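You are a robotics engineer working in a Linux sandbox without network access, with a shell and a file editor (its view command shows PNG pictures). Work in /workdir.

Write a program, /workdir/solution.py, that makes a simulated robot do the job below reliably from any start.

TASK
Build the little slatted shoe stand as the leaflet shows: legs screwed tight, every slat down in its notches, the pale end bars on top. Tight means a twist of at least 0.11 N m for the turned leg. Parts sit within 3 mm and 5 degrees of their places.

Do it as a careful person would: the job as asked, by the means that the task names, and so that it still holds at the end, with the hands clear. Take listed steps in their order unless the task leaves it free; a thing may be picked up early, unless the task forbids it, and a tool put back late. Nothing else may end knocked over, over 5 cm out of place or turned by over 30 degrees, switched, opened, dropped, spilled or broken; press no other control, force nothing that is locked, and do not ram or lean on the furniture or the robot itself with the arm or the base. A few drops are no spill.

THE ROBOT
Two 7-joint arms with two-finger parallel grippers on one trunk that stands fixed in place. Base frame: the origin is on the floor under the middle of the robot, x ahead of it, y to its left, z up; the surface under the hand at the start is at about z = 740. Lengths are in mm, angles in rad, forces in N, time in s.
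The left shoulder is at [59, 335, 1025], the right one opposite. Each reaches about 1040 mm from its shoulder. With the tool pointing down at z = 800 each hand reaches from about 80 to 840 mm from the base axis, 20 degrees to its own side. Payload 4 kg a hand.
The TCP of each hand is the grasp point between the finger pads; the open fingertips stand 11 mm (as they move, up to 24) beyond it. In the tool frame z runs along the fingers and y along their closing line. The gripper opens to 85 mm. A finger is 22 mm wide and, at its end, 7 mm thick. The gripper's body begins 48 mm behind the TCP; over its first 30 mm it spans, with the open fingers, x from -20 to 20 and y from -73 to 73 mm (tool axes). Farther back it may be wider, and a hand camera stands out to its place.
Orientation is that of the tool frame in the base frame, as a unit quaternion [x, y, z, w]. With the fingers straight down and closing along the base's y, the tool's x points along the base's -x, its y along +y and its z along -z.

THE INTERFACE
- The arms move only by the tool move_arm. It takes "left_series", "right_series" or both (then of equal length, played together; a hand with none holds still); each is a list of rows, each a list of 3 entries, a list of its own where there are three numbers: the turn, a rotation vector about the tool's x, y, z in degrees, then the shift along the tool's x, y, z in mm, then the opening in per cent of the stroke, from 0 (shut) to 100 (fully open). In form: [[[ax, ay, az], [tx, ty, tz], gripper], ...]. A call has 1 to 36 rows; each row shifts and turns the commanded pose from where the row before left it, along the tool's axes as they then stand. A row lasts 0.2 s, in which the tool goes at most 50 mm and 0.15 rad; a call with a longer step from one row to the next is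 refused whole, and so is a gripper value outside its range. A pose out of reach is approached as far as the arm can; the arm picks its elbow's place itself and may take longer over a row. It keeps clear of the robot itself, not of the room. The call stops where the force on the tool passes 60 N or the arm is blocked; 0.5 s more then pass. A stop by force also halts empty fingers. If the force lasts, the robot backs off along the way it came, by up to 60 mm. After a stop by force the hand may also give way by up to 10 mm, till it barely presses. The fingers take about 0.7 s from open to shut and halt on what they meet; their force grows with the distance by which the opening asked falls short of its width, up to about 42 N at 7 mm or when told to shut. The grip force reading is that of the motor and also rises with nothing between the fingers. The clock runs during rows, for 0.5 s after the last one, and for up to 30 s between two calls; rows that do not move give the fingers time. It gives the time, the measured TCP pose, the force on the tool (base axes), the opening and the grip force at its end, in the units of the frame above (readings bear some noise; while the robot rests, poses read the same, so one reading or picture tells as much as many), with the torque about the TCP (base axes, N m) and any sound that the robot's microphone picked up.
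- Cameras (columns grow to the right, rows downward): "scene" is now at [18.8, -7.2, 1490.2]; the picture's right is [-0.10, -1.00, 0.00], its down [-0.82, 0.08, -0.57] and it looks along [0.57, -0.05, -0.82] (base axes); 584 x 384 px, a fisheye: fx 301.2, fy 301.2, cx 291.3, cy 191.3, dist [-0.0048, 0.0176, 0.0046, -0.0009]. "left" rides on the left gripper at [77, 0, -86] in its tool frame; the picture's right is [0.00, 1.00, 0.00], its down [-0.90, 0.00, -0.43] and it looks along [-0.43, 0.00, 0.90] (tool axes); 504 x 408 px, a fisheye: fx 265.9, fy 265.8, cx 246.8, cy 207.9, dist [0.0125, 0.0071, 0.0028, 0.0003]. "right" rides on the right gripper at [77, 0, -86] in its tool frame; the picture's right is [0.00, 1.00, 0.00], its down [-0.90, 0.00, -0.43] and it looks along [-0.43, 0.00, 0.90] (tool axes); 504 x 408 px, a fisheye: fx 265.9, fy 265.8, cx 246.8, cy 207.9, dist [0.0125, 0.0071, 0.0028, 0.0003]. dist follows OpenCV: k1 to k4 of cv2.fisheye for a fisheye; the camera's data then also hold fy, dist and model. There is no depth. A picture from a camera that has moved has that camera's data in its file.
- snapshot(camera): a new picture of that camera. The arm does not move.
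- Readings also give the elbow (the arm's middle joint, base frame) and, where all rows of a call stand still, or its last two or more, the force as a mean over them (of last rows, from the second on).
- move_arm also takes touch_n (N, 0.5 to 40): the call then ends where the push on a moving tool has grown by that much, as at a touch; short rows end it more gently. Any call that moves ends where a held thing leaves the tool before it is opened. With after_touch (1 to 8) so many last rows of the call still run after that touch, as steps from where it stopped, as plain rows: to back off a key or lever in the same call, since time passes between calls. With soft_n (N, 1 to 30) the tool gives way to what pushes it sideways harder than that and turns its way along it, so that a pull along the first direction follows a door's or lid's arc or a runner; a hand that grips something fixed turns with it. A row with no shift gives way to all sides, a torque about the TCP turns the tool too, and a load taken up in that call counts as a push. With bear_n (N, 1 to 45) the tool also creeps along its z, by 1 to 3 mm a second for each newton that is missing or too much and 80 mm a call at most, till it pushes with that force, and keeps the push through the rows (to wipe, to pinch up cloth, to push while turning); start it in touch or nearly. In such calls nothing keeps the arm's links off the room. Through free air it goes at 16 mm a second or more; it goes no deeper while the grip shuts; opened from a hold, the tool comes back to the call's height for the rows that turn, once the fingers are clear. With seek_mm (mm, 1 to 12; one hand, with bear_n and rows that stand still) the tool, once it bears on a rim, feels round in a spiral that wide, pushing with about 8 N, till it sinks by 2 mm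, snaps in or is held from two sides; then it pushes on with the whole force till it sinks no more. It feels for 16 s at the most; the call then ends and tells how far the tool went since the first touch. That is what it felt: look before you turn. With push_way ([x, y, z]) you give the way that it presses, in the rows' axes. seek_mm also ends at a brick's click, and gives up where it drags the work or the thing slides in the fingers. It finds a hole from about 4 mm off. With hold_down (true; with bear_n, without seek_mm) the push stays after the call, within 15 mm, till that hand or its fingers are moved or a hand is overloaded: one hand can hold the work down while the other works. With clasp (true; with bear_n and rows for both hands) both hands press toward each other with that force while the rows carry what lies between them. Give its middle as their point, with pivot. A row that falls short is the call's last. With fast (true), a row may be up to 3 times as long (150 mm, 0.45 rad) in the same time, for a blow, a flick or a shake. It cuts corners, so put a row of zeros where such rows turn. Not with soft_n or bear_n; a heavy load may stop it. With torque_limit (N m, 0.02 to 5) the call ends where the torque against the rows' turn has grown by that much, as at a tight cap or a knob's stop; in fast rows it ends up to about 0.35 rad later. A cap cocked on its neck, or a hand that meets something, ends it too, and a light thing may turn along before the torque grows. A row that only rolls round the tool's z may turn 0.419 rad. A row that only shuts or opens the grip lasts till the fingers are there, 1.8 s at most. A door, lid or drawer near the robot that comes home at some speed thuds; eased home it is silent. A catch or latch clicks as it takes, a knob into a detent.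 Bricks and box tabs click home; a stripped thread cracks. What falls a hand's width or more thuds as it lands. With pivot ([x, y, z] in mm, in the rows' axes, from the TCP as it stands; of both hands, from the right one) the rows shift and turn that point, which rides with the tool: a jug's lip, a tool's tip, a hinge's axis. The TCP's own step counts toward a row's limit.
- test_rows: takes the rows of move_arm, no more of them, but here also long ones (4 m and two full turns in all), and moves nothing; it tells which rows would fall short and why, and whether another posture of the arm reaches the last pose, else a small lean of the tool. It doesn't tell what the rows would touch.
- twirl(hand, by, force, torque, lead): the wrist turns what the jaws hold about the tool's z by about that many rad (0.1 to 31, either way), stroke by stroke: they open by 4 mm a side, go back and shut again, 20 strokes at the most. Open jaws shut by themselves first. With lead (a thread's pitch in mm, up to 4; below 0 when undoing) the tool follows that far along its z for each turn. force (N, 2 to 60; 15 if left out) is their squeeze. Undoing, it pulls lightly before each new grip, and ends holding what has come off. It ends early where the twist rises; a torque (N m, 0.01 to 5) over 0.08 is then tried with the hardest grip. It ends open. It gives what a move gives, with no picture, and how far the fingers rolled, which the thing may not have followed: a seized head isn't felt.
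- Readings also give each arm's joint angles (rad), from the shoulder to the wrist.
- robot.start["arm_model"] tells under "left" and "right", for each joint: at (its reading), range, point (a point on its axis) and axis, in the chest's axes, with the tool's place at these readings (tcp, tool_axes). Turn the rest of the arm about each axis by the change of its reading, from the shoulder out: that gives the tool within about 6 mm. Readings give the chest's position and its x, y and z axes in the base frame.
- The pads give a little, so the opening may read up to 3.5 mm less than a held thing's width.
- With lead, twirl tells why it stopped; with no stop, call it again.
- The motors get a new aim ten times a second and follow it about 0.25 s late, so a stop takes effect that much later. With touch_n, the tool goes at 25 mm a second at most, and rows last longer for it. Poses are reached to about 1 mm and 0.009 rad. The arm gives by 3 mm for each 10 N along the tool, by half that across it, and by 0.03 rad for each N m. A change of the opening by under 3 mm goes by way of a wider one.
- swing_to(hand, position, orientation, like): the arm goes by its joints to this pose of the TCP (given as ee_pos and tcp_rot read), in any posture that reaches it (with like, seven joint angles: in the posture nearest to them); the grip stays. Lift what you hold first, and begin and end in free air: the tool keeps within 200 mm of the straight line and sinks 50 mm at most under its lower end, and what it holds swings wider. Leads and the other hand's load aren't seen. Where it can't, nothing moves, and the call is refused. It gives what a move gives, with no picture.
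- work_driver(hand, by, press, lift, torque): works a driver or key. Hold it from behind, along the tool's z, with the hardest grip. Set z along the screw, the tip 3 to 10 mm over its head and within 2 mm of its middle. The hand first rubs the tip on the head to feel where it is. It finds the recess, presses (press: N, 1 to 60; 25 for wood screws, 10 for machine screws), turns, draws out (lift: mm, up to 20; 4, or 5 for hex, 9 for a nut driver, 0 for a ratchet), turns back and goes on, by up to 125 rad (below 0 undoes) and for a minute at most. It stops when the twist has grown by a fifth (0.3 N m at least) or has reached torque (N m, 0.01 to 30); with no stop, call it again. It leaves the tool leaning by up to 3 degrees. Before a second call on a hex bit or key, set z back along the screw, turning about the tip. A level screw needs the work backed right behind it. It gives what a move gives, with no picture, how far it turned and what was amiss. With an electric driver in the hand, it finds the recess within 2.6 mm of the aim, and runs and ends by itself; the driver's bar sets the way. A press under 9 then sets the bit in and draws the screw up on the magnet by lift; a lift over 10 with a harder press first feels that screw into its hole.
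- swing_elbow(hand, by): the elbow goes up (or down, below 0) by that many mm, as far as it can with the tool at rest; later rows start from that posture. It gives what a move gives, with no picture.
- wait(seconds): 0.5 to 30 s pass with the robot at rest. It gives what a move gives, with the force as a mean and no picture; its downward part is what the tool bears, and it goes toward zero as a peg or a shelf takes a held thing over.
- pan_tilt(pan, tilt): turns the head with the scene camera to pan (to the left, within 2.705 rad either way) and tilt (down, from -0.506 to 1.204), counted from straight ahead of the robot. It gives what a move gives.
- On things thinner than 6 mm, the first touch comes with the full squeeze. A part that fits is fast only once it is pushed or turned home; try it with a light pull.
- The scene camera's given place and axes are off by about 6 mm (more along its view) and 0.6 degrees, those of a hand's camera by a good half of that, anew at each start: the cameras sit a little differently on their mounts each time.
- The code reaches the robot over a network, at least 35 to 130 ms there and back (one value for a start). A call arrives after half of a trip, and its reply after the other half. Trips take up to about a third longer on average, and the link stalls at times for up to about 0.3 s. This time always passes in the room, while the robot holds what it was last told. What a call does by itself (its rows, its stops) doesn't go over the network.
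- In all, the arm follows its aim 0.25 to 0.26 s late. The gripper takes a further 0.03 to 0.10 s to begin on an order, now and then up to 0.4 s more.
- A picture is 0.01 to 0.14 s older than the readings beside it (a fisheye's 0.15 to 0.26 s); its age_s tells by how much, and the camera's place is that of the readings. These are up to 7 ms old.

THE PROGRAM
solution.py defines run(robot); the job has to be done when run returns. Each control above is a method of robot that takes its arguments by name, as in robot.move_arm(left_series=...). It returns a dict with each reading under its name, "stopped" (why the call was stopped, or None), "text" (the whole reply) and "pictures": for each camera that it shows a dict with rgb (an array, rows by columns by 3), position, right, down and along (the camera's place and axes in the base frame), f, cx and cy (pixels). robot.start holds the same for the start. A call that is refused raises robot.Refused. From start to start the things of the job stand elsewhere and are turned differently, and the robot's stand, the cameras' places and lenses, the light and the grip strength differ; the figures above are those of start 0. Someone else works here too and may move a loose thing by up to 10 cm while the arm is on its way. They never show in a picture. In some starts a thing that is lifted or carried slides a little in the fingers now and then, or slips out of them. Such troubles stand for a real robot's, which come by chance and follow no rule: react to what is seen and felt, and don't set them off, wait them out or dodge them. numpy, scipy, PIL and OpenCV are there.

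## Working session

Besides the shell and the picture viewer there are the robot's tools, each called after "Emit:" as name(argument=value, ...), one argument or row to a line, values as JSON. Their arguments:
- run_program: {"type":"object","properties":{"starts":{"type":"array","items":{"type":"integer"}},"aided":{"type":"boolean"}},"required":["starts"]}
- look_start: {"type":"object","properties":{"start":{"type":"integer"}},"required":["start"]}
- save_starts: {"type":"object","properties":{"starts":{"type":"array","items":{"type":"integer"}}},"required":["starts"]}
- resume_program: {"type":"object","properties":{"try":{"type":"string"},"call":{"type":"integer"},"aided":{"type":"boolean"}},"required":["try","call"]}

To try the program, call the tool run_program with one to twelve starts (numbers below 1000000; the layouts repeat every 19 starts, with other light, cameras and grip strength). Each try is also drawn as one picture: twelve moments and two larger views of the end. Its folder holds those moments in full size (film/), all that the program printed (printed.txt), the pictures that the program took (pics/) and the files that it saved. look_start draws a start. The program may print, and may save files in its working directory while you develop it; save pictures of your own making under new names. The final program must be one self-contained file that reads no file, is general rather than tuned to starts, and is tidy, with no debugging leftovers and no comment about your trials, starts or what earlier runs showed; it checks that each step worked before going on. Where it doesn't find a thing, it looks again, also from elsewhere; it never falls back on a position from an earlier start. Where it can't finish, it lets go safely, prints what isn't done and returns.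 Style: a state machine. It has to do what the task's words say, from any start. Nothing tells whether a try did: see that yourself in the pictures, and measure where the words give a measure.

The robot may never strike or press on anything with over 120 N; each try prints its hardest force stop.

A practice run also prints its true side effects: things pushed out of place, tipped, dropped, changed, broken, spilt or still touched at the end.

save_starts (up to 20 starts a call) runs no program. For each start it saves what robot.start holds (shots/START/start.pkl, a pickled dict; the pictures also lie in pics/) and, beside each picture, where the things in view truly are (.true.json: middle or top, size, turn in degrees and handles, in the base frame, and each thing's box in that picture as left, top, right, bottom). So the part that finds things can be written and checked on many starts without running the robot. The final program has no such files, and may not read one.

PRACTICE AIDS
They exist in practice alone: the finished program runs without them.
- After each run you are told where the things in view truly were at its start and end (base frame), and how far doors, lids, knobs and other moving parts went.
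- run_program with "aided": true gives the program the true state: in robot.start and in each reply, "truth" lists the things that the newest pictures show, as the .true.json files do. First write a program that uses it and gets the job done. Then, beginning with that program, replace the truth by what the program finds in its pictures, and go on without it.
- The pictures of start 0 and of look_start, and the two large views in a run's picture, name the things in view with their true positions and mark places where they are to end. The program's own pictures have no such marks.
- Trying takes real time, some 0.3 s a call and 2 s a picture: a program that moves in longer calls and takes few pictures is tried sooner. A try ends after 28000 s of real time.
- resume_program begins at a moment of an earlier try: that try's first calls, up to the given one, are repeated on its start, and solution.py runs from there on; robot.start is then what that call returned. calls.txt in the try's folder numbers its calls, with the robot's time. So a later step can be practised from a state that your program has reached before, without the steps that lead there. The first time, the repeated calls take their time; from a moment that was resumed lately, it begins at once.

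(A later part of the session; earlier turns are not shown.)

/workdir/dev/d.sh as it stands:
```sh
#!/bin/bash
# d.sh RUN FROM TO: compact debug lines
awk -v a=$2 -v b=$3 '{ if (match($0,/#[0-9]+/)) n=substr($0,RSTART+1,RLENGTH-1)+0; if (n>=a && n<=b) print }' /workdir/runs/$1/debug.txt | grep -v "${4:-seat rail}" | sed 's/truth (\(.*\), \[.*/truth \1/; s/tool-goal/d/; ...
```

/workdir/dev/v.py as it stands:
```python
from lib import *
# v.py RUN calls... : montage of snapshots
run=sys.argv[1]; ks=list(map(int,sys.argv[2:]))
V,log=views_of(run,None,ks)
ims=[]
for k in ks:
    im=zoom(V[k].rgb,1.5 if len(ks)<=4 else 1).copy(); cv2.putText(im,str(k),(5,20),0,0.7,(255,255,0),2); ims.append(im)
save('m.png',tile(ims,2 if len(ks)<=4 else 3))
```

View /workdir/view/m.png

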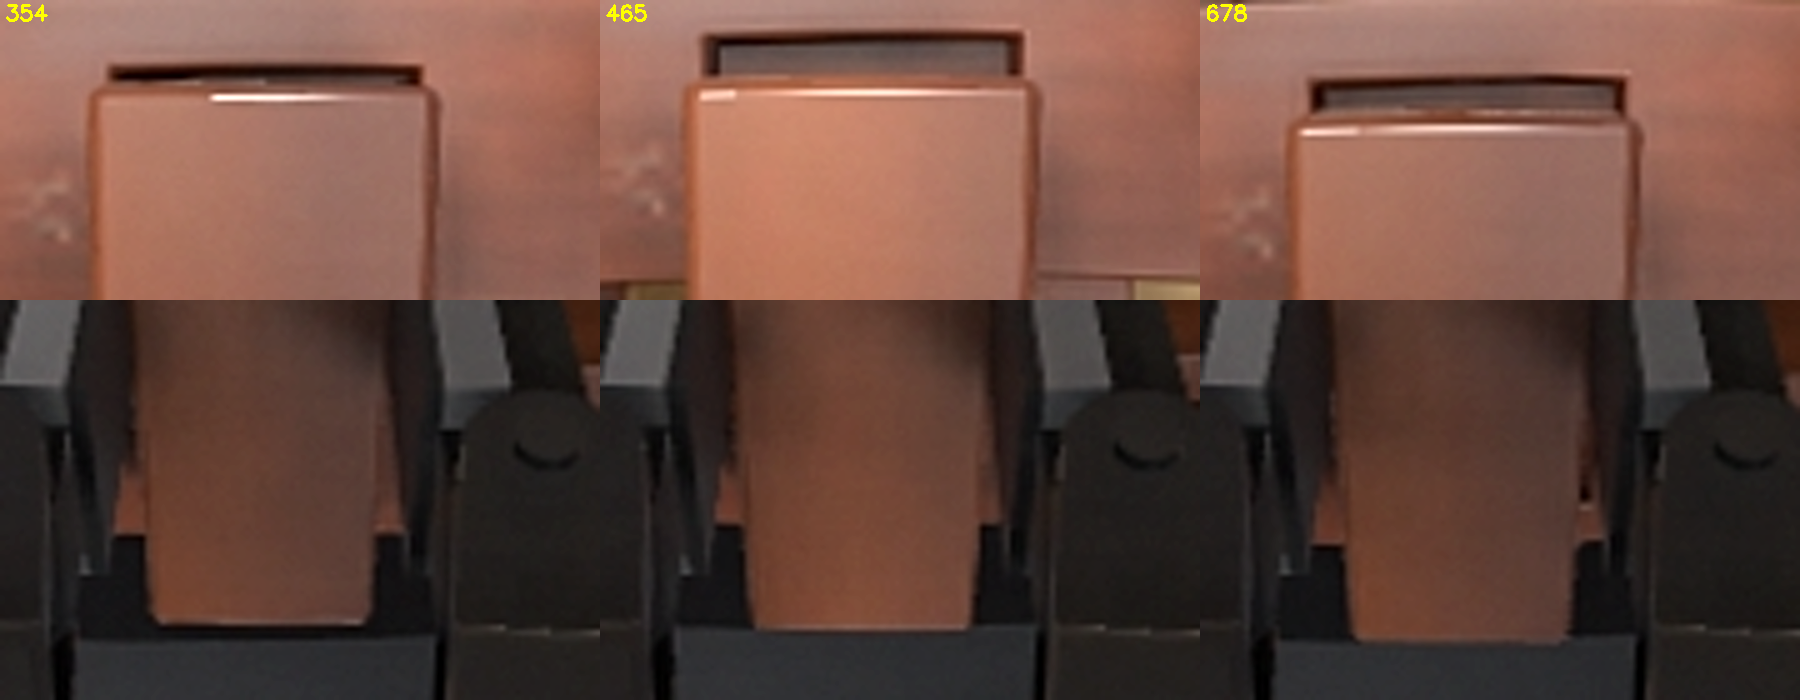

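```bash
cd /workdir && for r in 4 5 12; do grep -B7 "fingers met something" runs/013_start$r/debug.txt | grep "look\|feel\|fit slat.*" | awk '/look/{print} /feel/{print last; print} {last=$0}' | sed 's/tool-goal/d/; s/  */ /g; s/\.0\b//g' | cut -c1-170; done; echo; dev/d.sh 013_start11 347 385 | cut -c1-170;  dev/d.sh 013_start5 726 729
```

```text
== #797 t=1694 real=1658 look left slat -> upper slat 5 part 323.5 209.4 756 | 176.4 -0 -0 grasp -12 -0 20 | 180 -0 0 open 40
 #799 fit slat 0.97 n73 323.2 210.3 756 | 176.2 0 0 moved 0.09 -0.78 -0.00 | 0.00 -0.00 0.01
 #802 feel True d [-0.69 -0.82 3.5 ] rot [-0.11 0.01 0.08] F [-0.3 0.2 1.4] T [ 0.03 -0.03 -0.01] z 779.5 stretch 312 q7 134/149
== #828 t=1753 real=1700 look right slat -> upper slat 5 part 337.6 252.7 756 | -0.3 -0 0 grasp 12 0 20 | 0 -0 0 open 40
 #830 fit slat 0.99 n73 336.7 252.2 756 | -0.3 -0 0 moved -0.04 0.67 -0.00 | -0.00 0.00 -0.09
 #833 feel True d [-1.27 0.04 3.3 ] rot [ 0.23 -0.11 -0.16] F [-0.3 0.4 1.2] T [-0.04 0.01 -0.05] z 779.3 stretch 659 q7 98/106
== #876 t=1845 real=1768 look left slat -> upper slat 4 part 337.6 252.6 756 | -0.1 -0 0 grasp 12 0 20 | 0 -0 0 open 40
 #878 fit slat 0.98 n73 337.2 253.1 756 | -0.3 0 -0 moved -1.08 0.84 -0.00 | -0.00 0.00 -0.21
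 #881 feel True d [ 0.44 -1.06 3.31] rot [ 0.34 0.22 -0.26] F [-0.4 -0.4 1.9] T [-0.04 0.01 -0.01] z 779.3 stretch 312 q7 107/155
== #962 t=2002 real=1886 look left slat -> upper slat 4 part 322.3 209.2 756 | 176.6 0 -0 grasp 12 0 20 | 0 -0 0 open 35
 #964 fit slat 0.79 n73 322.8 208.9 756 | 176.5 -0 -0 moved 0.24 -0.55 0.00 | 0.00 0.00 0.07
 #967 feel True d [1.5 0.09 3.9 ] rot [ 0.23 0.11 -0.06] F [-0.3 0.1 1.5] T [ 0.04 0.06 -0.01] z 779.9 stretch 292 q7 -58/-33
== #49 t=85 real=183 look left slat -> lower slat 5 part 387.7 105.4 756 | -0.1 -0 0 grasp 12 0 20 | 0 -0 0 open 48
 #51 fit slat 0.95 n64 388.2 104.7 756 | -0.2 -0 0 moved -0.42 0.78 0.00 | -0.00 -0.00 0.01
 #54 feel True d [0.46 0.74 8. ] rot [-0. -0.11 -0.13] F [-0.5 0.4 1.5] T [0.06 0.01 0.01] z 784 stretch 417 q7 112/136
== #482 t=1217 real=1222 look left slat -> upper slat 6 part 405.3 128.4 756 | 178.7 -0 0 grasp -12 -0 20 | 180 -0 0 open 40
 #484 fit slat 0.94 n64 405.9 128.9 756 | 178.6 -0 -0 moved 0.77 -0.82 0.00 | 0.00 0.00 -0.11
 #487 feel True d [ 1.77 -0.81 3.41] rot [ 0. -0. -0.3] F [-0.1 -0.1 1.6] T [0.05 0.01 0.04] z 779.4 stretch 421 q7 127/141
== #531 t=1321 real=1293 look left slat -> upper slat 5 part 387.3 172 756 | -0 -0 0 grasp -12 -0 20 | 180 -0 0 open 35
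 #533 fit slat 0.96 n64 387.7 170.5 756 | -0.1 0 -0 moved 0.19 -0.44 0.00 | 0.00 -0.00 -0.11
 #536 feel True d [-0.36 -0.55 4.1 ] rot [ 0. 0. -0.43] F [ 0.1 -0.2 1.7] T [-0.03 -0.01 -0.03] z 780.1 stretch 363 q7 -31/-38
== #466 t=1196 real=1222 look right slat -> upper slat 1 part 387.7 -60.8 756 | 0 -0 0 grasp 12 0 20 | 0 -0 0 open 40
 #468 fit slat 0.87 n73 388.9 -60.6 756 | 0.1 0 -0 moved -0.60 -0.61 -0.00 | 0.00 0.00 0.25
 #471 feel True d [-0.97 0.68 2.61] rot [-0. 0.11 0.36] F [-0.1 0.1 0.6] T [-0.03 0.01 0. ] z 778.6 stretch 441 q7 106/131

 #347 fit frame 0.88 n424 514.7 -63.5 787 | 87.6 0 -0 moved 0.26 -0.57 0.00 | 0.00 -0.00 0.14
 #347 fit rail 0.85 n145 455 -62 918.4 | -92.3 -0.3 0.4 moved 1.07 0.71 0.43 | 0.35 -0.26 0.05
>> #347 rail 1 is in
== #347 t=977 real=1026 choose 
== #347 t=977 real=1027 look right slat -> upper slat 1 part 338.5 -276.5 756 | 0.2 -0 -0 grasp -12 -0 20 | 180 -0 0 open 48
 #349 fit slat 0.90 n66 338.7 -275.9 756.7 | 0.3 -0.4 -0.2 moved 0.19 0.59 0.70 | -0.15 -0.36 0.10
 #349 fit slat 0.92 n64 338.6 -275.7 756 | 0.6 0 -0 moved -0.06 0.19 0.00 | -0.00 0.00 0.27
 #349 fit slat 0.93 n64 338.6 -275.8 756 | 0.1 0 -0 moved -0.02 -0.10 -0.00 | 0.00 -0.00 -0.46
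== #349 t=983 real=1030 grasp 
 #352 feel False d [ 1.04 -1.26 -0.1 ] rot [ 0. 0. -0.09] F [ 1.1 0.4 -0.5] T [0.03 0.01 0.01] z 775.9 stretch 281 q7 -11/-22
 #354 move_arm stopped in row 7 (right hand): the held thing left the tool; the commanded pose is now the measured one
>> #354 grasp: the slat slipped out of the right hand
== #354 t=992 real=1036 recover 
== #354 t=992 real=1036 survey 
 #381 fit frame 0.87 n1488 514.3 -64 787 | 87.6 0 -0 moved -0.51 0.33 -0.00 | 0.00 0.01 0.01
 seat lower slat 2 False -4.15 0.86 0.16 | 0.49 0.19 -0.00
 still lower slat 2 False 0.81 n121
>> #381 lower slat 2 is not in its place
 seat lower slat 2 False -4.17 0.88 0.16 | 0.50 0.17 -0.02
>> #381 loose: 7 x slat, 0 x leg, 0 x rail, 2 x end bar
== #381 t=1041 real=1080 choose 
>> #381 no slat can be brought to its place
== #381 t=1041 real=1837 survey 
== #726 t=1672 real=1569 measure 
 #727 measure 0.85 5.5 0.4 -20 | 179.6 0.4 -0 change -0.03 -0.37 0.37 | 0.00 0.35 -0.43 mid [ 391.54 -257.45 786.08] truth [392, -257, 786], 0
== #727 t=1672 real=1570 insert 
 #729 as_before 0.95 5.5 0 -20 | 180 0.4 -0 change 0.47 -0.53 0.10 | -0.00 0.02 -0.43 mid [570.05 135.43 965.82] truth [571, 135, 965], -2
 #729 fit frame 0.39 n185 563.7 -13.2 787 | 88.3 -0 0 moved 1.55 -0.20 0.00 | 0.00 -0.00 -0.05
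 #729 fit frame 0.39 n176 563.3 -21.9 787 | 88.3 -0 0 moved -7.14 -0.07 0.00 | 0.00 -0.00 -0.07
>> #729 insert: the stand isn't where it was
== #729 t=1678 real=1575 recover 
== #729 t=1678 real=1575 set_down 
```

```bash
cd /workdir && for f in runs/01[0-3]*/debug.txt; do awk -v f=$f '/ look /{o=$NF; l=$0; w=1} /feel/&&w{w=0; if ((o<48)) {sub(/.*look /,"",l); sub(/rot.*/,""); print substr(f,10,7), l, $0}}' $f; done | sed 's/tool-goal/d/; s/  */ /g; s/\.0\b//g; s/-> .* part//' | cut -c1-150; cd dev;  OMP_NUM_THREADS=1 python v.py 013_start4 799 964
```

```text
start9/ right slat  338.5 -227.4 756 | 0.2 -0 0 grasp 0 -0 20 | 180 -0 0 open 32 #316 feel True d [-0.01 1.22 4.5 ] 
start9/ left slat  300.4 -267.2 756 | 1.7 0 -0 grasp 12 0 20 | 0 -0 0 open 32 #364 feel False d [-0.67 -1.28 3.9 ] 
start0/ left slat  439 37.3 756 | 0 -0 0 grasp 12 0 20 | 0 -0 0 open 40 #172 feel False d [-0.41 -0.18 1.11] 
start0/ left slat  464.9 121.1 762 | 54 -0 90 grasp -24 23 0 | 180 0 90 open 36 #476 feel False d [-0.19 1.05 0.6 ] 
start0/ left slat  479 465.3 753 | 1 -0 -90 grasp -12 -23 0 | 180 -0 -90 open 36 #507 feel False d [0.37 0.13 0.4 ] 
start12 right slat  387.7 -60.8 756 | 0 -0 0 grasp 12 0 20 | 0 -0 0 open 40 #471 feel True d [-0.97 0.68 2.61] 
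start12 left slat  373.2 -105.5 756 | 178 0 0 grasp -12 -0 20 | 180 -0 0 open 40 #761 feel False d [ 0.57 -1.2 2.71] 
start12 left slat  416.2 200.7 756 | 89.8 -0 -0 grasp 28.2 0 21.5 | 0 10 0 open 32 #812 feel False d [0.18 0.74 0.15] 
start4/ left slat  323.5 209.4 756 | 176.4 -0 -0 grasp -12 -0 20 | 180 -0 0 open 40 #802 feel True d [-0.69 -0.82 3.5 ] 
start4/ right slat  337.6 252.7 756 | -0.3 -0 0 grasp 12 0 20 | 0 -0 0 open 40 #833 feel True d [-1.27 0.04 3.3 ] 
start4/ left slat  337.6 252.6 756 | -0.1 -0 0 grasp 12 0 20 | 0 -0 0 open 40 #881 feel True d [ 0.44 -1.06 3.31] 
start4/ right slat  323.2 209.6 756 | 176.3 0 -0 grasp 12 0 20 | 0 -0 0 open 35 #912 feel False d [-2.79 -0.74 3.8 ] 
start4/ left slat  322.3 209.2 756 | 176.6 0 -0 grasp 12 0 20 | 0 -0 0 open 35 #967 feel True d [1.5 0.09 3.9 ] 
start4/ right slat  321.9 208.7 756 | 176.6 -0 -0 grasp 12 0 20 | 0 -0 0 open 35 #998 feel False d [ 0.6 -0.2 3.8] 
start5/ right slat  440.4 -76.7 756 | 90.1 -0 -0 grasp -12 -0 25 | 180 -0 0 open 40 #252 feel False d [0.56 0.04 0.1 ] 
start5/ left slat  405.3 128.4 756 | 178.7 -0 0 grasp -12 -0 20 | 180 -0 0 open 40 #487 feel True d [ 1.77 -0.81 3.41] 
start5/ left slat  387.3 172 756 | -0 -0 0 grasp -12 -0 20 | 180 -0 0 open 35 #536 feel True d [-0.36 -0.55 4.1 ] 
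start5/ right slat  387.6 171.7 756 | 0 0 0 grasp 12 0 20 | 0 -0 0 open 40 #631 feel False d [0.62 1.53 3.31] 
```

View /workdir/view/m.png

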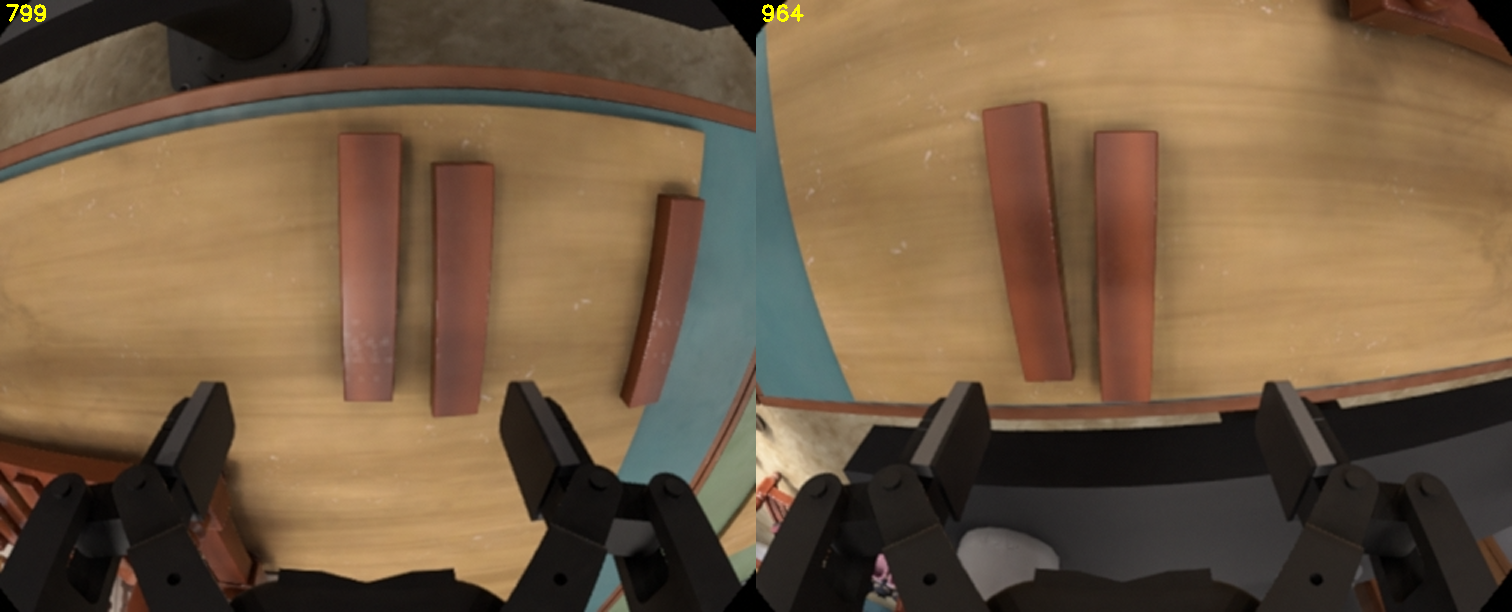

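```bash
cd /workdir; wc -l src/*.py; cat src/a_geometry.py src/d_arm.py
```

```text
  319 src/a_geometry.py
  371 src/b_vision.py
  327 src/c_scene.py
  196 src/d_arm.py
  216 src/e_planner.py
  444 src/f_builder.py
 1873 total
"""Builds the little slatted shoe stand with two arms.

The hand cameras are calibrated on the base frame. Every part is found by its colour and measured
by fitting its edges to the pictures: on the table, in the hand and on the stand. A state machine
then works through the leaflet: lower slats, legs, rails, upper slats, end bars.

Lengths are in mm and angles in rad. A pose is a 4 x 4 matrix. A part's x runs along it and its z
points up; a leg's z is its axis. Poses of the stand's places are counted from the base frame, whose
origin is in its middle, level with the tops of its rails.
"""
import functools
import itertools
from dataclasses import dataclass
from enum import Enum, auto

import cv2
import numpy as np
from scipy.spatial.transform import Rotation

deg = np.radians
norm = np.linalg.norm

TABLE_Z, MAT_Z = 740.0, 749.0
STUD_X, STUD_Y = 150.0, 60.0        # places of the studs, and so of the legs
BLOCK_TOP, STUD_TOP = 2.0, 14.0     # heights over the frame's origin
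FRAME_HEIGHT = 38.0                 # of that origin over the mat
LEG_SHOULDER, LEG_LENGTH = 118.0, 159.0
NOTCH_DEPTH = 5.0


# ------------------------------------------------------------------------------------------ poses

def pose(x=0.0, y=0.0, z=0.0, yaw=0.0, pitch=0.0, roll=0.0):
    result = np.eye(4)
    result[:3, :3] = Rotation.from_euler("ZYX", [yaw, pitch, roll]).as_matrix()
    result[:3, 3] = x, y, z
    return result


def from_twist(twist):
    result = np.eye(4)
    result[:3, :3] = Rotation.from_rotvec(twist[3:]).as_matrix()
    result[:3, 3] = twist[:3]
    return result


def to_twist(T):
    return np.r_[T[:3, 3], Rotation.from_matrix(T[:3, :3]).as_rotvec()]


def inverse(T):
    result = np.eye(4)
    result[:3, :3] = T[:3, :3].T
    result[:3, 3] = -T[:3, :3].T @ T[:3, 3]
    return result


def apply(T, points):
    return np.asarray(points, float) @ T[:3, :3].T + T[:3, 3]


def shifted(T, x=0.0, y=0.0, z=0.0):
    """The pose, or all these poses, moved along the base's axes."""
    result = T.copy()
    result[..., :3, 3] += x, y, z
    return result


def turned(T, yaw):
    """The pose turned about the vertical through its origin."""
    result = pose(yaw=yaw) @ T
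    result[:3, 3] = T[:3, 3]
    return result


def yaw_of(T):
    return np.arctan2(T[1, 0], T[0, 0])


def tilt_of(T):
    return np.arccos(np.clip(T[2, 2], -1, 1))


def unit(vectors):
    return vectors / np.maximum(norm(vectors, axis=-1, keepdims=True), 1e-9)


def box(x0, x1, y0, y1, z0, z1):
    return np.sort(np.array([[x0, y0, z0], [x1, y1, z1]], float), axis=0)


def ray_hits(eye, points, boxes, limit=1.0, shrink=0.15):
    """Tells which rays from the eye meet a box before `limit` times the way to their point."""
    way = points - eye
    way = np.where(np.abs(way) < 1e-9, 1e-9, way)[:, None]
    low, high = (boxes[:, 0] + shrink - eye) / way, (boxes[:, 1] - shrink - eye) / way
    enter, leave = np.minimum(low, high).max(-1), np.maximum(low, high).min(-1)
    return ((enter < leave) & (enter < limit) & (leave > 0)).any(1)


def box_distance(points, boxes):
    """Signed distance from each point to each box."""
    out = np.abs(points[:, None] - boxes.mean(1)) - (boxes[:, 1] - boxes[:, 0]) / 2
    return norm(np.maximum(out, 0), axis=-1) + np.minimum(out.max(-1), 0)


def box_skin(boxes, step):
    """Points on the faces of the boxes."""
    clouds = []
    for low, high in boxes:
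        axes = [np.linspace(a, b, int(np.ceil((b - a) / step)) + 1) for a, b in zip(low, high)]
        grid = np.stack(np.meshgrid(*axes), -1).reshape(-1, 3)
        clouds.append(grid[((grid == low) | (grid == high)).any(1)])
    return np.vstack(clouds)


# ----------------------------------------------------------------------------------------- shapes

def line(start, end, count):
    """Edge samples, each a point and a direction, along a straight edge."""
    start, end = np.array(start, float), np.array(end, float)
    share = (np.arange(count)[:, None] + 1) / (count + 1)
    return np.hstack([start + share * (end - start), np.tile(unit(end - start), (count, 1))])


def polygon(corners, count):
    return [line(corners[i], corners[i - 1], count) for i in range(len(corners))]


def ring(x, y, z, radius, count):
    angle = np.arange(count) * 2 * np.pi / count
    cos, sin = np.cos(angle), np.sin(angle)
    return np.c_[x + radius * cos, y + radius * sin, z + 0 * cos, -sin, cos, 0 * cos]


def cuboid_edges(a, b, c, counts):
    edges = []
    for s, t in itertools.product((-1, 1), repeat=2):
        edges += [line((-a, s * b, t * c), (a, s * b, t * c), counts[0]),
                  line((s * a, -b, t * c), (s * a, b, t * c), counts[1]),
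                  line((s * a, t * b, -c), (s * a, t * b, c), counts[2])]
    return edges


def notched_beam(half_length, outer, inner, top, notches):
    """Edges and boxes of a beam whose notches open toward its side at y = inner."""
    back, floor, bottom = outer + 7.6 * np.sign(inner - outer), top - NOTCH_DEPTH, top - 21.8
    edges = [line((-half_length, y, z), (half_length, y, z), 40)
             for y, z in ((outer, top), (outer, bottom), (inner, bottom))]
    boxes = [box(-half_length, half_length, outer, inner, bottom, floor),
             box(-half_length, half_length, outer, back, bottom, top)]
    ends = np.r_[-half_length, np.c_[notches - 14, notches + 14].ravel(), half_length]
    for x0, x1 in ends.reshape(-1, 2):
        edges.append(line((x0, inner, top), (x1, inner, top), int((x1 - x0) / 5)))
        boxes.append(box(x0, x1, outer, inner, bottom, top))
    for x0, x1 in ends[1:-1].reshape(-1, 2):
        edges.append(line((x0, inner, floor), (x1, inner, floor), 5))
        for z in (top, floor):
            edges += [line((x0, inner, z), (x0, back, z), 4), line((x1, inner, z), (x1, back, z), 4),
                      line((x0, back, z), (x1, back, z), 5)]
    return edges, boxes


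class Shape:
    """A thing made of boxes: its edges for the cameras and its bulk for the clearances."""

    def __init__(self, name, colour, edges, boxes, bulk=None, symmetry=1):
        self.name, self.colour = name, colour
        self.edges, self.boxes = np.vstack(edges), np.array(boxes)
        self.bulk = self.boxes if bulk is None else np.array(bulk)
        low, high = self.bulk[:, 0].min(0), self.bulk[:, 1].max(0)
        self.centre, self.half = (low + high) / 2, (high - low) / 2
        self.skin = box_skin(self.bulk, 7.0)
        self.turns = np.arange(symmetry) * 2 * np.pi / symmetry     # about z, that leave it looking the same

    def outline(self, eye):
        """The edge samples that an eye at this place in the shape's frame sees."""
        return self.edges[~ray_hits(eye, self.edges[:, :3], self.boxes)]

    def covers(self, eye, points):
        return ray_hits(eye, points, self.boxes, limit=np.inf, shrink=0.0)


class Turned(Shape):
    """A thing turned about its z, given by its radius at each height."""

    def __init__(self, name, colour, profile, rims, sides, bulk):
        self.heights, self.radii = np.array(profile, float).T
        self.sides = np.array(sides, float)
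        rings = [ring(0, 0, z, self.radius(z), count) for z, count in rims]
        super().__init__(name, colour, rings, bulk, bulk, 12)
        self.skin = np.vstack([ring(0, 0, z, self.radius(z), 10)[:, :3]
                               for z in np.linspace(0, self.heights[-1], 20)])

    def radius(self, z):
        return np.interp(z, self.heights, self.radii, left=0.0, right=0.0)

    def pierced(self, eye, points, distances, depth):
        path = points[:, None] + unit(eye - points)[:, None] * distances[:, None]
        return (norm(path[..., :2], axis=-1) < self.radius(path[..., 2]) - depth).any(1)

    def outline(self, eye):
        z, radius = self.sides, self.radius(self.sides)
        slope = (self.radius(z + 1) - self.radius(z - 1)) / 2
        cosine = (radius + slope * (eye[2] - z)) / max(norm(eye[:2]), 1e-6)
        samples = [self.edges]
        for side in (-1, 1):
            angle = np.arctan2(eye[1], eye[0]) + side * np.arccos(np.clip(cosine, -1, 1))
            points = np.c_[radius * np.cos(angle), radius * np.sin(angle), z]
            along = unit(np.cross(np.c_[np.cos(angle), np.sin(angle), -slope], eye - points))
            samples.append(np.hstack([points, along])[np.abs(cosine) < 1])
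        samples = np.vstack(samples)
        return samples[~self.pierced(eye, samples[:, :3], np.arange(1.5, 160, 3.0), 0.2)]

    def covers(self, eye, points):
        return self.pierced(eye, points, np.arange(-160, 160, 3.0), 0.0)


def make_frame():
    edges, boxes, bulk = [], [], []
    for s in (-1, 1):
        beam = notched_beam(STUD_X - 17.3, s * (STUD_Y + 14.85), s * (STUD_Y - 14.85), 0.0, LOWER_NOTCHES)
        edges, boxes = edges + beam[0], boxes + beam[1]
        edges += [line((s * STUD_X + side, -42.7, z), (s * STUD_X + side, 42.7, z), 14)
                  for side in (-11.85, 11.85) for z in (0.0, -21.8)]
        boxes.append(box(s * STUD_X - 11.85, s * STUD_X + 11.85, -STUD_Y, STUD_Y, -21.8, 0))
        bulk += [box(-STUD_X, STUD_X, s * (STUD_Y - 15), s * (STUD_Y + 15), -22, 0), boxes[-1]]
    for x, y in STUDS:
        corners = [(x + i * 17.3, y + j * 17.3, BLOCK_TOP) for i, j in ((1, 1), (1, -1), (-1, -1), (-1, 1))]
        edges += polygon(corners, 6) + [ring(x, y, STUD_TOP, 3.9, 8)]
        boxes.append(box(x - 17.3, x + 17.3, y - 17.3, y + 17.3, -24, BLOCK_TOP))
        bulk += [box(x - 17.5, x + 17.5, y - 17.5, y + 17.5, -FRAME_HEIGHT, BLOCK_TOP),
                 box(x - 4, x + 4, y - 4, y + 4, BLOCK_TOP, STUD_TOP)]
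    return Shape("frame", "red", edges, boxes, bulk)


def make_rail():
    edges, boxes = notched_beam(166.9, -14.8, 14.8, 10.9, UPPER_NOTCHES)
    for s in (-1, 1):
        edges += [line((s * 166.9, -14.8, z), (s * 166.9, 14.8, z), 6) for z in (-10.9, 10.9)]
        edges.append(ring(s * STUD_X, 0, 10.9, 6.5, 14))
    return Shape("rail", "red", edges, boxes, [box(-167, 167, -15, 15, -11, 11)])


def make_leg():
    profile = [(0, 14.1), (11, 14.1), (13, 11.5), (17, 13.2), (22, 10.5), (30, 11.8), (40, 13.3), (50, 14.2),
               (60, 14.7), (70, 14.9), (80, 13.6), (90, 11.6), (95, 10.5), (99, 13.2), (104, 11.5), (105, 14.4),
               (LEG_SHOULDER, 14.5), (LEG_SHOULDER + 0.01, 5.8), (155, 5.8), (LEG_LENGTH, 3.5)]
    rims = [(0, 28), (LEG_SHOULDER, 28), (LEG_LENGTH, 10)]
    sides = np.r_[3, 7, np.arange(32, 90, 4), 108, 111, 114, np.arange(122, 154, 4)]
    bulk = [box(-14, 14, -14, 14, 0, LEG_SHOULDER), box(-5.5, 5.5, -5.5, 5.5, LEG_SHOULDER, LEG_LENGTH)]
    return Turned("leg", "red", profile, rims, sides, bulk)


def make_leaflet():
    """The tent card as a staircase, counted from the mat on which it stands."""
    steps = [box(-213, 213, -76 - 0.57 * z, -380 + 0.57 * z, z, z + 15) for z in range(0, 270, 15)]
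    card = Shape("leaflet", None, [np.zeros((0, 6))], steps)
    card.skin = np.array([(x, y, step[1, 2]) for step in steps for y in step[:, 1] for x in np.linspace(-213, 213, 43)])
    return card


LOWER_NOTCHES = 50.0 * (np.arange(5) - 2)
UPPER_NOTCHES = 44.0 * (np.arange(6) - 2.5)
STUDS = [(x, y) for y in (STUD_Y, -STUD_Y) for x in (-STUD_X, STUD_X)]

FRAME, RAIL, LEG, LEAFLET = make_frame(), make_rail(), make_leg(), make_leaflet()
SLAT = Shape("slat", "red", cuboid_edges(66.3, 12.8, 6.6, (24, 7, 2)), [box(-66.3, 66.3, -12.8, 12.8, -6.6, 6.6)],
             [box(-66.5, 66.5, -13, 13, -7, 7)], 2)
BAR = Shape("end bar", "pale",
            cuboid_edges(76.85, 13.8, 6.25, (26, 7, 2))
            + [ring(x, 0, z, 6.45, 14) for x in (-STUD_Y, STUD_Y) for z in (-6.25, 6.25)],
            [box(-76.85, 76.85, -13.8, 13.8, -6.25, 6.25)], [box(-77, 77, -14, 14, -6.5, 6.5)], 2)
MAT = Shape("mat", "not table", polygon([(465, 281.5, 0), (465, -281.5, 0), (-465, -281.5, 0), (-465, 281.5, 0)], 30),
            [box(-465, 465, -281.5, 281.5, -9, 0)])
TABLE_TOP = box(-584, 584, -480, 291, -1e3, 1e3)    # inside its rim, counted from the mat
RIM = 12.0


@dataclass(eq=False)
class Thing:
    shape: Shape
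    pose: np.ndarray
    failures: int = 0

    @property
    def middle(self):
        return apply(self.pose, self.shape.centre)


CAMERA = (77.0, 0.0, -86.0)     # in the tool frame


def fingertip(width):
    """How far the fingertips stand beyond the TCP at this opening."""
    return np.interp(width, [14, 26, 36, 45, 60, 85], [24.2, 23.9, 22.9, 21.8, 18.9, 10.8])


def finger_boxes(width):
    """Both fingers from their tips back to the gripper's body, in the tool frame."""
    tip, half = fingertip(width), width / 2
    links = [(11, half, half + 7.2, tip - 19, tip), (11, half, half + 14, tip - 38, tip - 19),
             (19, half, half + 30, tip - 60, tip - 36), (20, min(half, 22), 73, -80, tip - 58)]
    return np.array([box(-x, x, s * y0, s * y1, z0, z1) for x, y0, y1, z0, z1 in links for s in (-1, 1)]
                    + [box(-38, 38, -45, 45, -150, -68)])


def hand_boxes(width):
    """Fingers, body, camera and wrist."""
    return np.vstack([finger_boxes(width), [box(-20, 20, -30, 30, -80, -48), box(-43, 43, -73, 73, -150, -78),
                                            box(20, 105, -25, 25, -115, -62), box(0, 90, -48, 48, -200, -135),
                                            box(-48, 48, -48, 48, -350, -150)]])


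@functools.cache
def hand_skin(width):
    return box_skin(hand_boxes(width)[:-1], 14.0)


# ------------------------------------------------------------------------------------------- arms

STROKE = 85.0
WRIST_LENGTH = 309.5        # from the wrist's centre to the TCP
FULL_REACH = 730.0          # from the shoulder to the wrist's centre
EASY_REACH = 712.0
DOWN = pose(pitch=np.pi)
MAT_AREA = np.stack(np.meshgrid(np.arange(280, 800, 12.0), np.arange(-450, 450, 12.0), [MAT_Z]), -1).reshape(-1, 3)


class Mishap(Exception):
    """A step did not go as planned."""


class Dropped(Mishap):
    """The part left the fingers."""


def pointing(x, y, z, yaw, lean=0.0, roll=0.0):
    """A tool pose from angles in degrees; at yaw 0 it points down with its camera toward the robot."""
    return pose(x, y, z, deg(yaw)) @ DOWN @ pose(pitch=deg(lean), roll=deg(roll))


class Link:
    """The robot with its latest readings."""

    def __init__(self, robot):
        self.robot, self.readings = robot, dict(robot.start)
        self.mounts = {}

    def call(self, name, **arguments):
        try:
            reply = getattr(self.robot, name)(**arguments)
        except self.robot.Refused as refusal:
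            raise Mishap(f"{name} was refused: {refusal}")
        self.readings.update(reply)
        return reply

    def view(self, camera, tool=None, width=None):
        picture = self.call("snapshot", camera=camera)["pictures"][camera]
        return View(picture, camera, self.mounts.get(camera, np.eye(4)), MAT_AREA, tool, width)


class Arm:
    """One arm: its readings, the pose that it was last told (aim) and the part in its fingers."""

    def __init__(self, link, name):
        self.link, self.name = link, name
        self.side = 1 if name == "left" else -1
        shoulder = link.readings["arm_model"][name]["point"][1]
        self.shoulder = link.readings["chest position"] + np.array(shoulder) @ link.readings["chest axes"]
        self.opening = STROKE
        self.held = None        # a Thing whose pose is counted from the tool
        self.take_bearings()

    def read(self, name):
        return np.array(self.link.readings[f"{self.name}_{name}"], float)

    @property
    def width(self):
        return float(self.read("width"))

    @property
    def tool(self):
        result = pose(*self.read("ee_pos"))
        result[:3, :3] = Rotation.from_quat(self.read("tcp_rot")).as_matrix()
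        return result

    def view(self):
        return self.link.view(self.name, self.tool, self.width)

    def take_bearings(self):
        """After a move that the robot ended itself, the aim is known only as well as the tool follows it."""
        self.aim, self.doubt = self.tool, 3.0

    def sharpen_aim(self):
        """At the end of a slow move the tool scatters round the true aim, so each such reading refines it."""
        gain = self.doubt / (self.doubt + 1)
        self.aim = self.aim @ from_twist(gain * to_twist(inverse(self.aim) @ self.tool))
        self.doubt = (1 - gain) * self.doubt + 0.05

    # Reach

    def stretch(self, tools):
        return norm(tools[..., :3, 3] - WRIST_LENGTH * tools[..., :3, 2] - self.shoulder, axis=-1)

    def bearing(self, tools):
        """About which way the forearm points, seen from above."""
        way = tools[..., :3, 3] - WRIST_LENGTH * tools[..., :3, 2] - self.shoulder
        return np.arctan2(way[..., 1], way[..., 0]) - self.side * deg(10)

    def roll_joint(self, tools):
        """About where the last joint stands at these poses; beyond its stop the elbow has to swing out."""
        yaw = np.arctan2(-tools[..., 1, 0] - tools[..., 0, 1], tools[..., 1, 1] - tools[..., 0, 0])
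        return (self.side * (self.bearing(tools) - yaw) + deg(340)) % (2 * np.pi) - deg(160)

    def strain(self, tools):
        """How awkward these poses are for the arm; infinite where it can't take them."""
        stretch, joint = self.stretch(tools), np.degrees(self.roll_joint(tools))
        tilt = np.degrees(np.arccos(np.clip(-tools[..., 2, 2], -1, 1)))
        cost = np.maximum(stretch - 680, 0) / 12 + np.maximum(np.abs(joint) - 150, 0) / 10 + tilt / 12
        possible = (stretch < EASY_REACH + 8) & (stretch > 265) & (tilt < 62) & (joint > -150) & (joint < 190)
        possible &= self.side * tools[..., 1, 3] > -280
        return np.where(possible, cost, np.inf)

    def overturned(self):
        """Whether the upper arm has swung over the shoulder, where its joints soon come to their ends."""
        first, second, third = self.read("joint angles")[:3]
        return second < 0 or max(abs(first), abs(third)) > 2.0

    def within_reach(self, tool):
        """The pose, drawn toward the shoulder if it lies too far out."""
        inward = unit(self.shoulder[:2] - tool[:2, 3])
        while self.stretch(tool) > EASY_REACH:
            tool = shifted(tool, *(4 * inward))
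        return tool

    # Motion

    def between(self, start, goal, step, turn):
        """Poses from the start to the goal that turn the way which the last joint allows."""
        def split(tool, joint):
            x, y, z, w = Rotation.from_matrix((tool @ DOWN)[:3, :3]).as_quat()
            expected = self.bearing(tool) + self.side * (np.pi - joint)
            yaw = expected + (2 * np.arctan2(z, w) - expected + np.pi) % (2 * np.pi) - np.pi
            return np.r_[tool[:3, 3], yaw, to_twist(pose(yaw=-yaw) @ tool @ DOWN)[3:]]

        first, last = split(start, self.read("joint angles")[6]), split(goal, self.roll_joint(goal))
        change = last - first
        if norm(to_twist(inverse(start) @ goal)[3:]) < 0.2 and norm(change[:3]) < 120:
            change[3] = (change[3] + np.pi) % (2 * np.pi) - np.pi
        count = int(np.ceil(max(norm(change[:3]) / step, (abs(change[3]) + norm(change[4:])) / turn, 1)))
        return [pose(*at[:4]) @ from_twist(np.r_[0, 0, 0, at[4:]]) @ DOWN
                for at in first + np.linspace(0, 1, count + 1)[1:, None] * change]

    def rows(self, start, poses):
        twists = [to_twist(inverse(a) @ b) for a, b in zip([start, *poses], poses)]
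        return [[np.degrees(each[3:]).tolist(), each[:3].tolist(), 100 * self.opening / STROKE] for each in twists]

    def play(self, poses, **options):
        """Runs through the poses, a row for each; tells whether a touch ended that early."""
        for first in range(0, len(poses), 36):
            start, batch = self.aim, poses[first:first + 36]
            reply = self.link.call("move_arm", **{f"{self.name}_series": self.rows(start, batch)}, **options)
            stopped = reply["stopped"] or ("out of reach" in reply["text"] and "out of reach")
            touched = bool(stopped) and "as much as was asked" in stopped
            self.aim = batch[-1]
            if touched:
                way = unit(batch[-1][:3, 3] - start[:3, 3])
                self.aim = shifted(self.aim, *(way * ((self.tool - self.aim)[:3, 3] @ way)))
            elif stopped:
                self.take_bearings()
            self.check_hold()
            if touched:
                return True
            if stopped:
                raise Mishap(f"the {self.name} arm: {stopped}")
        return False

    def check_hold(self):
        if self.held and self.width < 5:
            lost, self.held = Thing(self.held.shape, self.tool @ self.held.pose), None
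            raise Dropped(f"the {lost.shape.name} slipped out of the {self.name} hand", lost)

    def move(self, *goals, step=40.0, wary=False):
        """Goes straight from goal to goal and eases into the last; if wary, it is slow and stops at a touch."""
        poses = [self.aim]
        for goal in goals:
            if np.abs(goal - poses[-1]).max() > 1e-6:
                change = to_twist(inverse(poses[-1]) @ goal)
                count = int(np.ceil(max(norm(change[:3]) / step, norm(change[3:]) / 0.14)))
                poses += [poses[-1] @ from_twist(change * (i + 1) / count) for i in range(count)]
        if len(poses) > 1:
            back = to_twist(inverse(poses[-1]) @ poses[-2])
            poses[-1:] = [poses[-1] @ from_twist(back * share) for share in (0.45, 0.15, 0.04, 0.0)]
        if self.play(poses[1:] or poses, **({"touch_n": 8.0} if wary else {})):
            self.move(shifted(self.aim, z=40))
            raise Mishap(f"the {self.name} hand met something on its way")

    def swing(self, goal):
        """Goes to the goal by the joints, into the plain posture with the elbow up."""
        plain = [-self.side * self.bearing(goal), 0.4, 0.0, 1.4, 0.0, 1.3, self.roll_joint(goal)]
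        self.link.call("swing_to", hand=self.name, position=goal[:3, 3].tolist(), like=[float(q) for q in plain],
                       orientation=Rotation.from_matrix(goal[:3, :3]).as_quat().tolist())
        self.take_bearings()
        self.check_hold()

    def feel(self, goal, force, step=2.0):
        """Goes slowly to the goal; tells whether it touched something on the way."""
        return self.play(self.between(self.aim, goal, step, 0.02), touch_n=force)

    def grip(self, opening):
        self.opening = min(opening, STROKE)
        self.play([self.aim])
```

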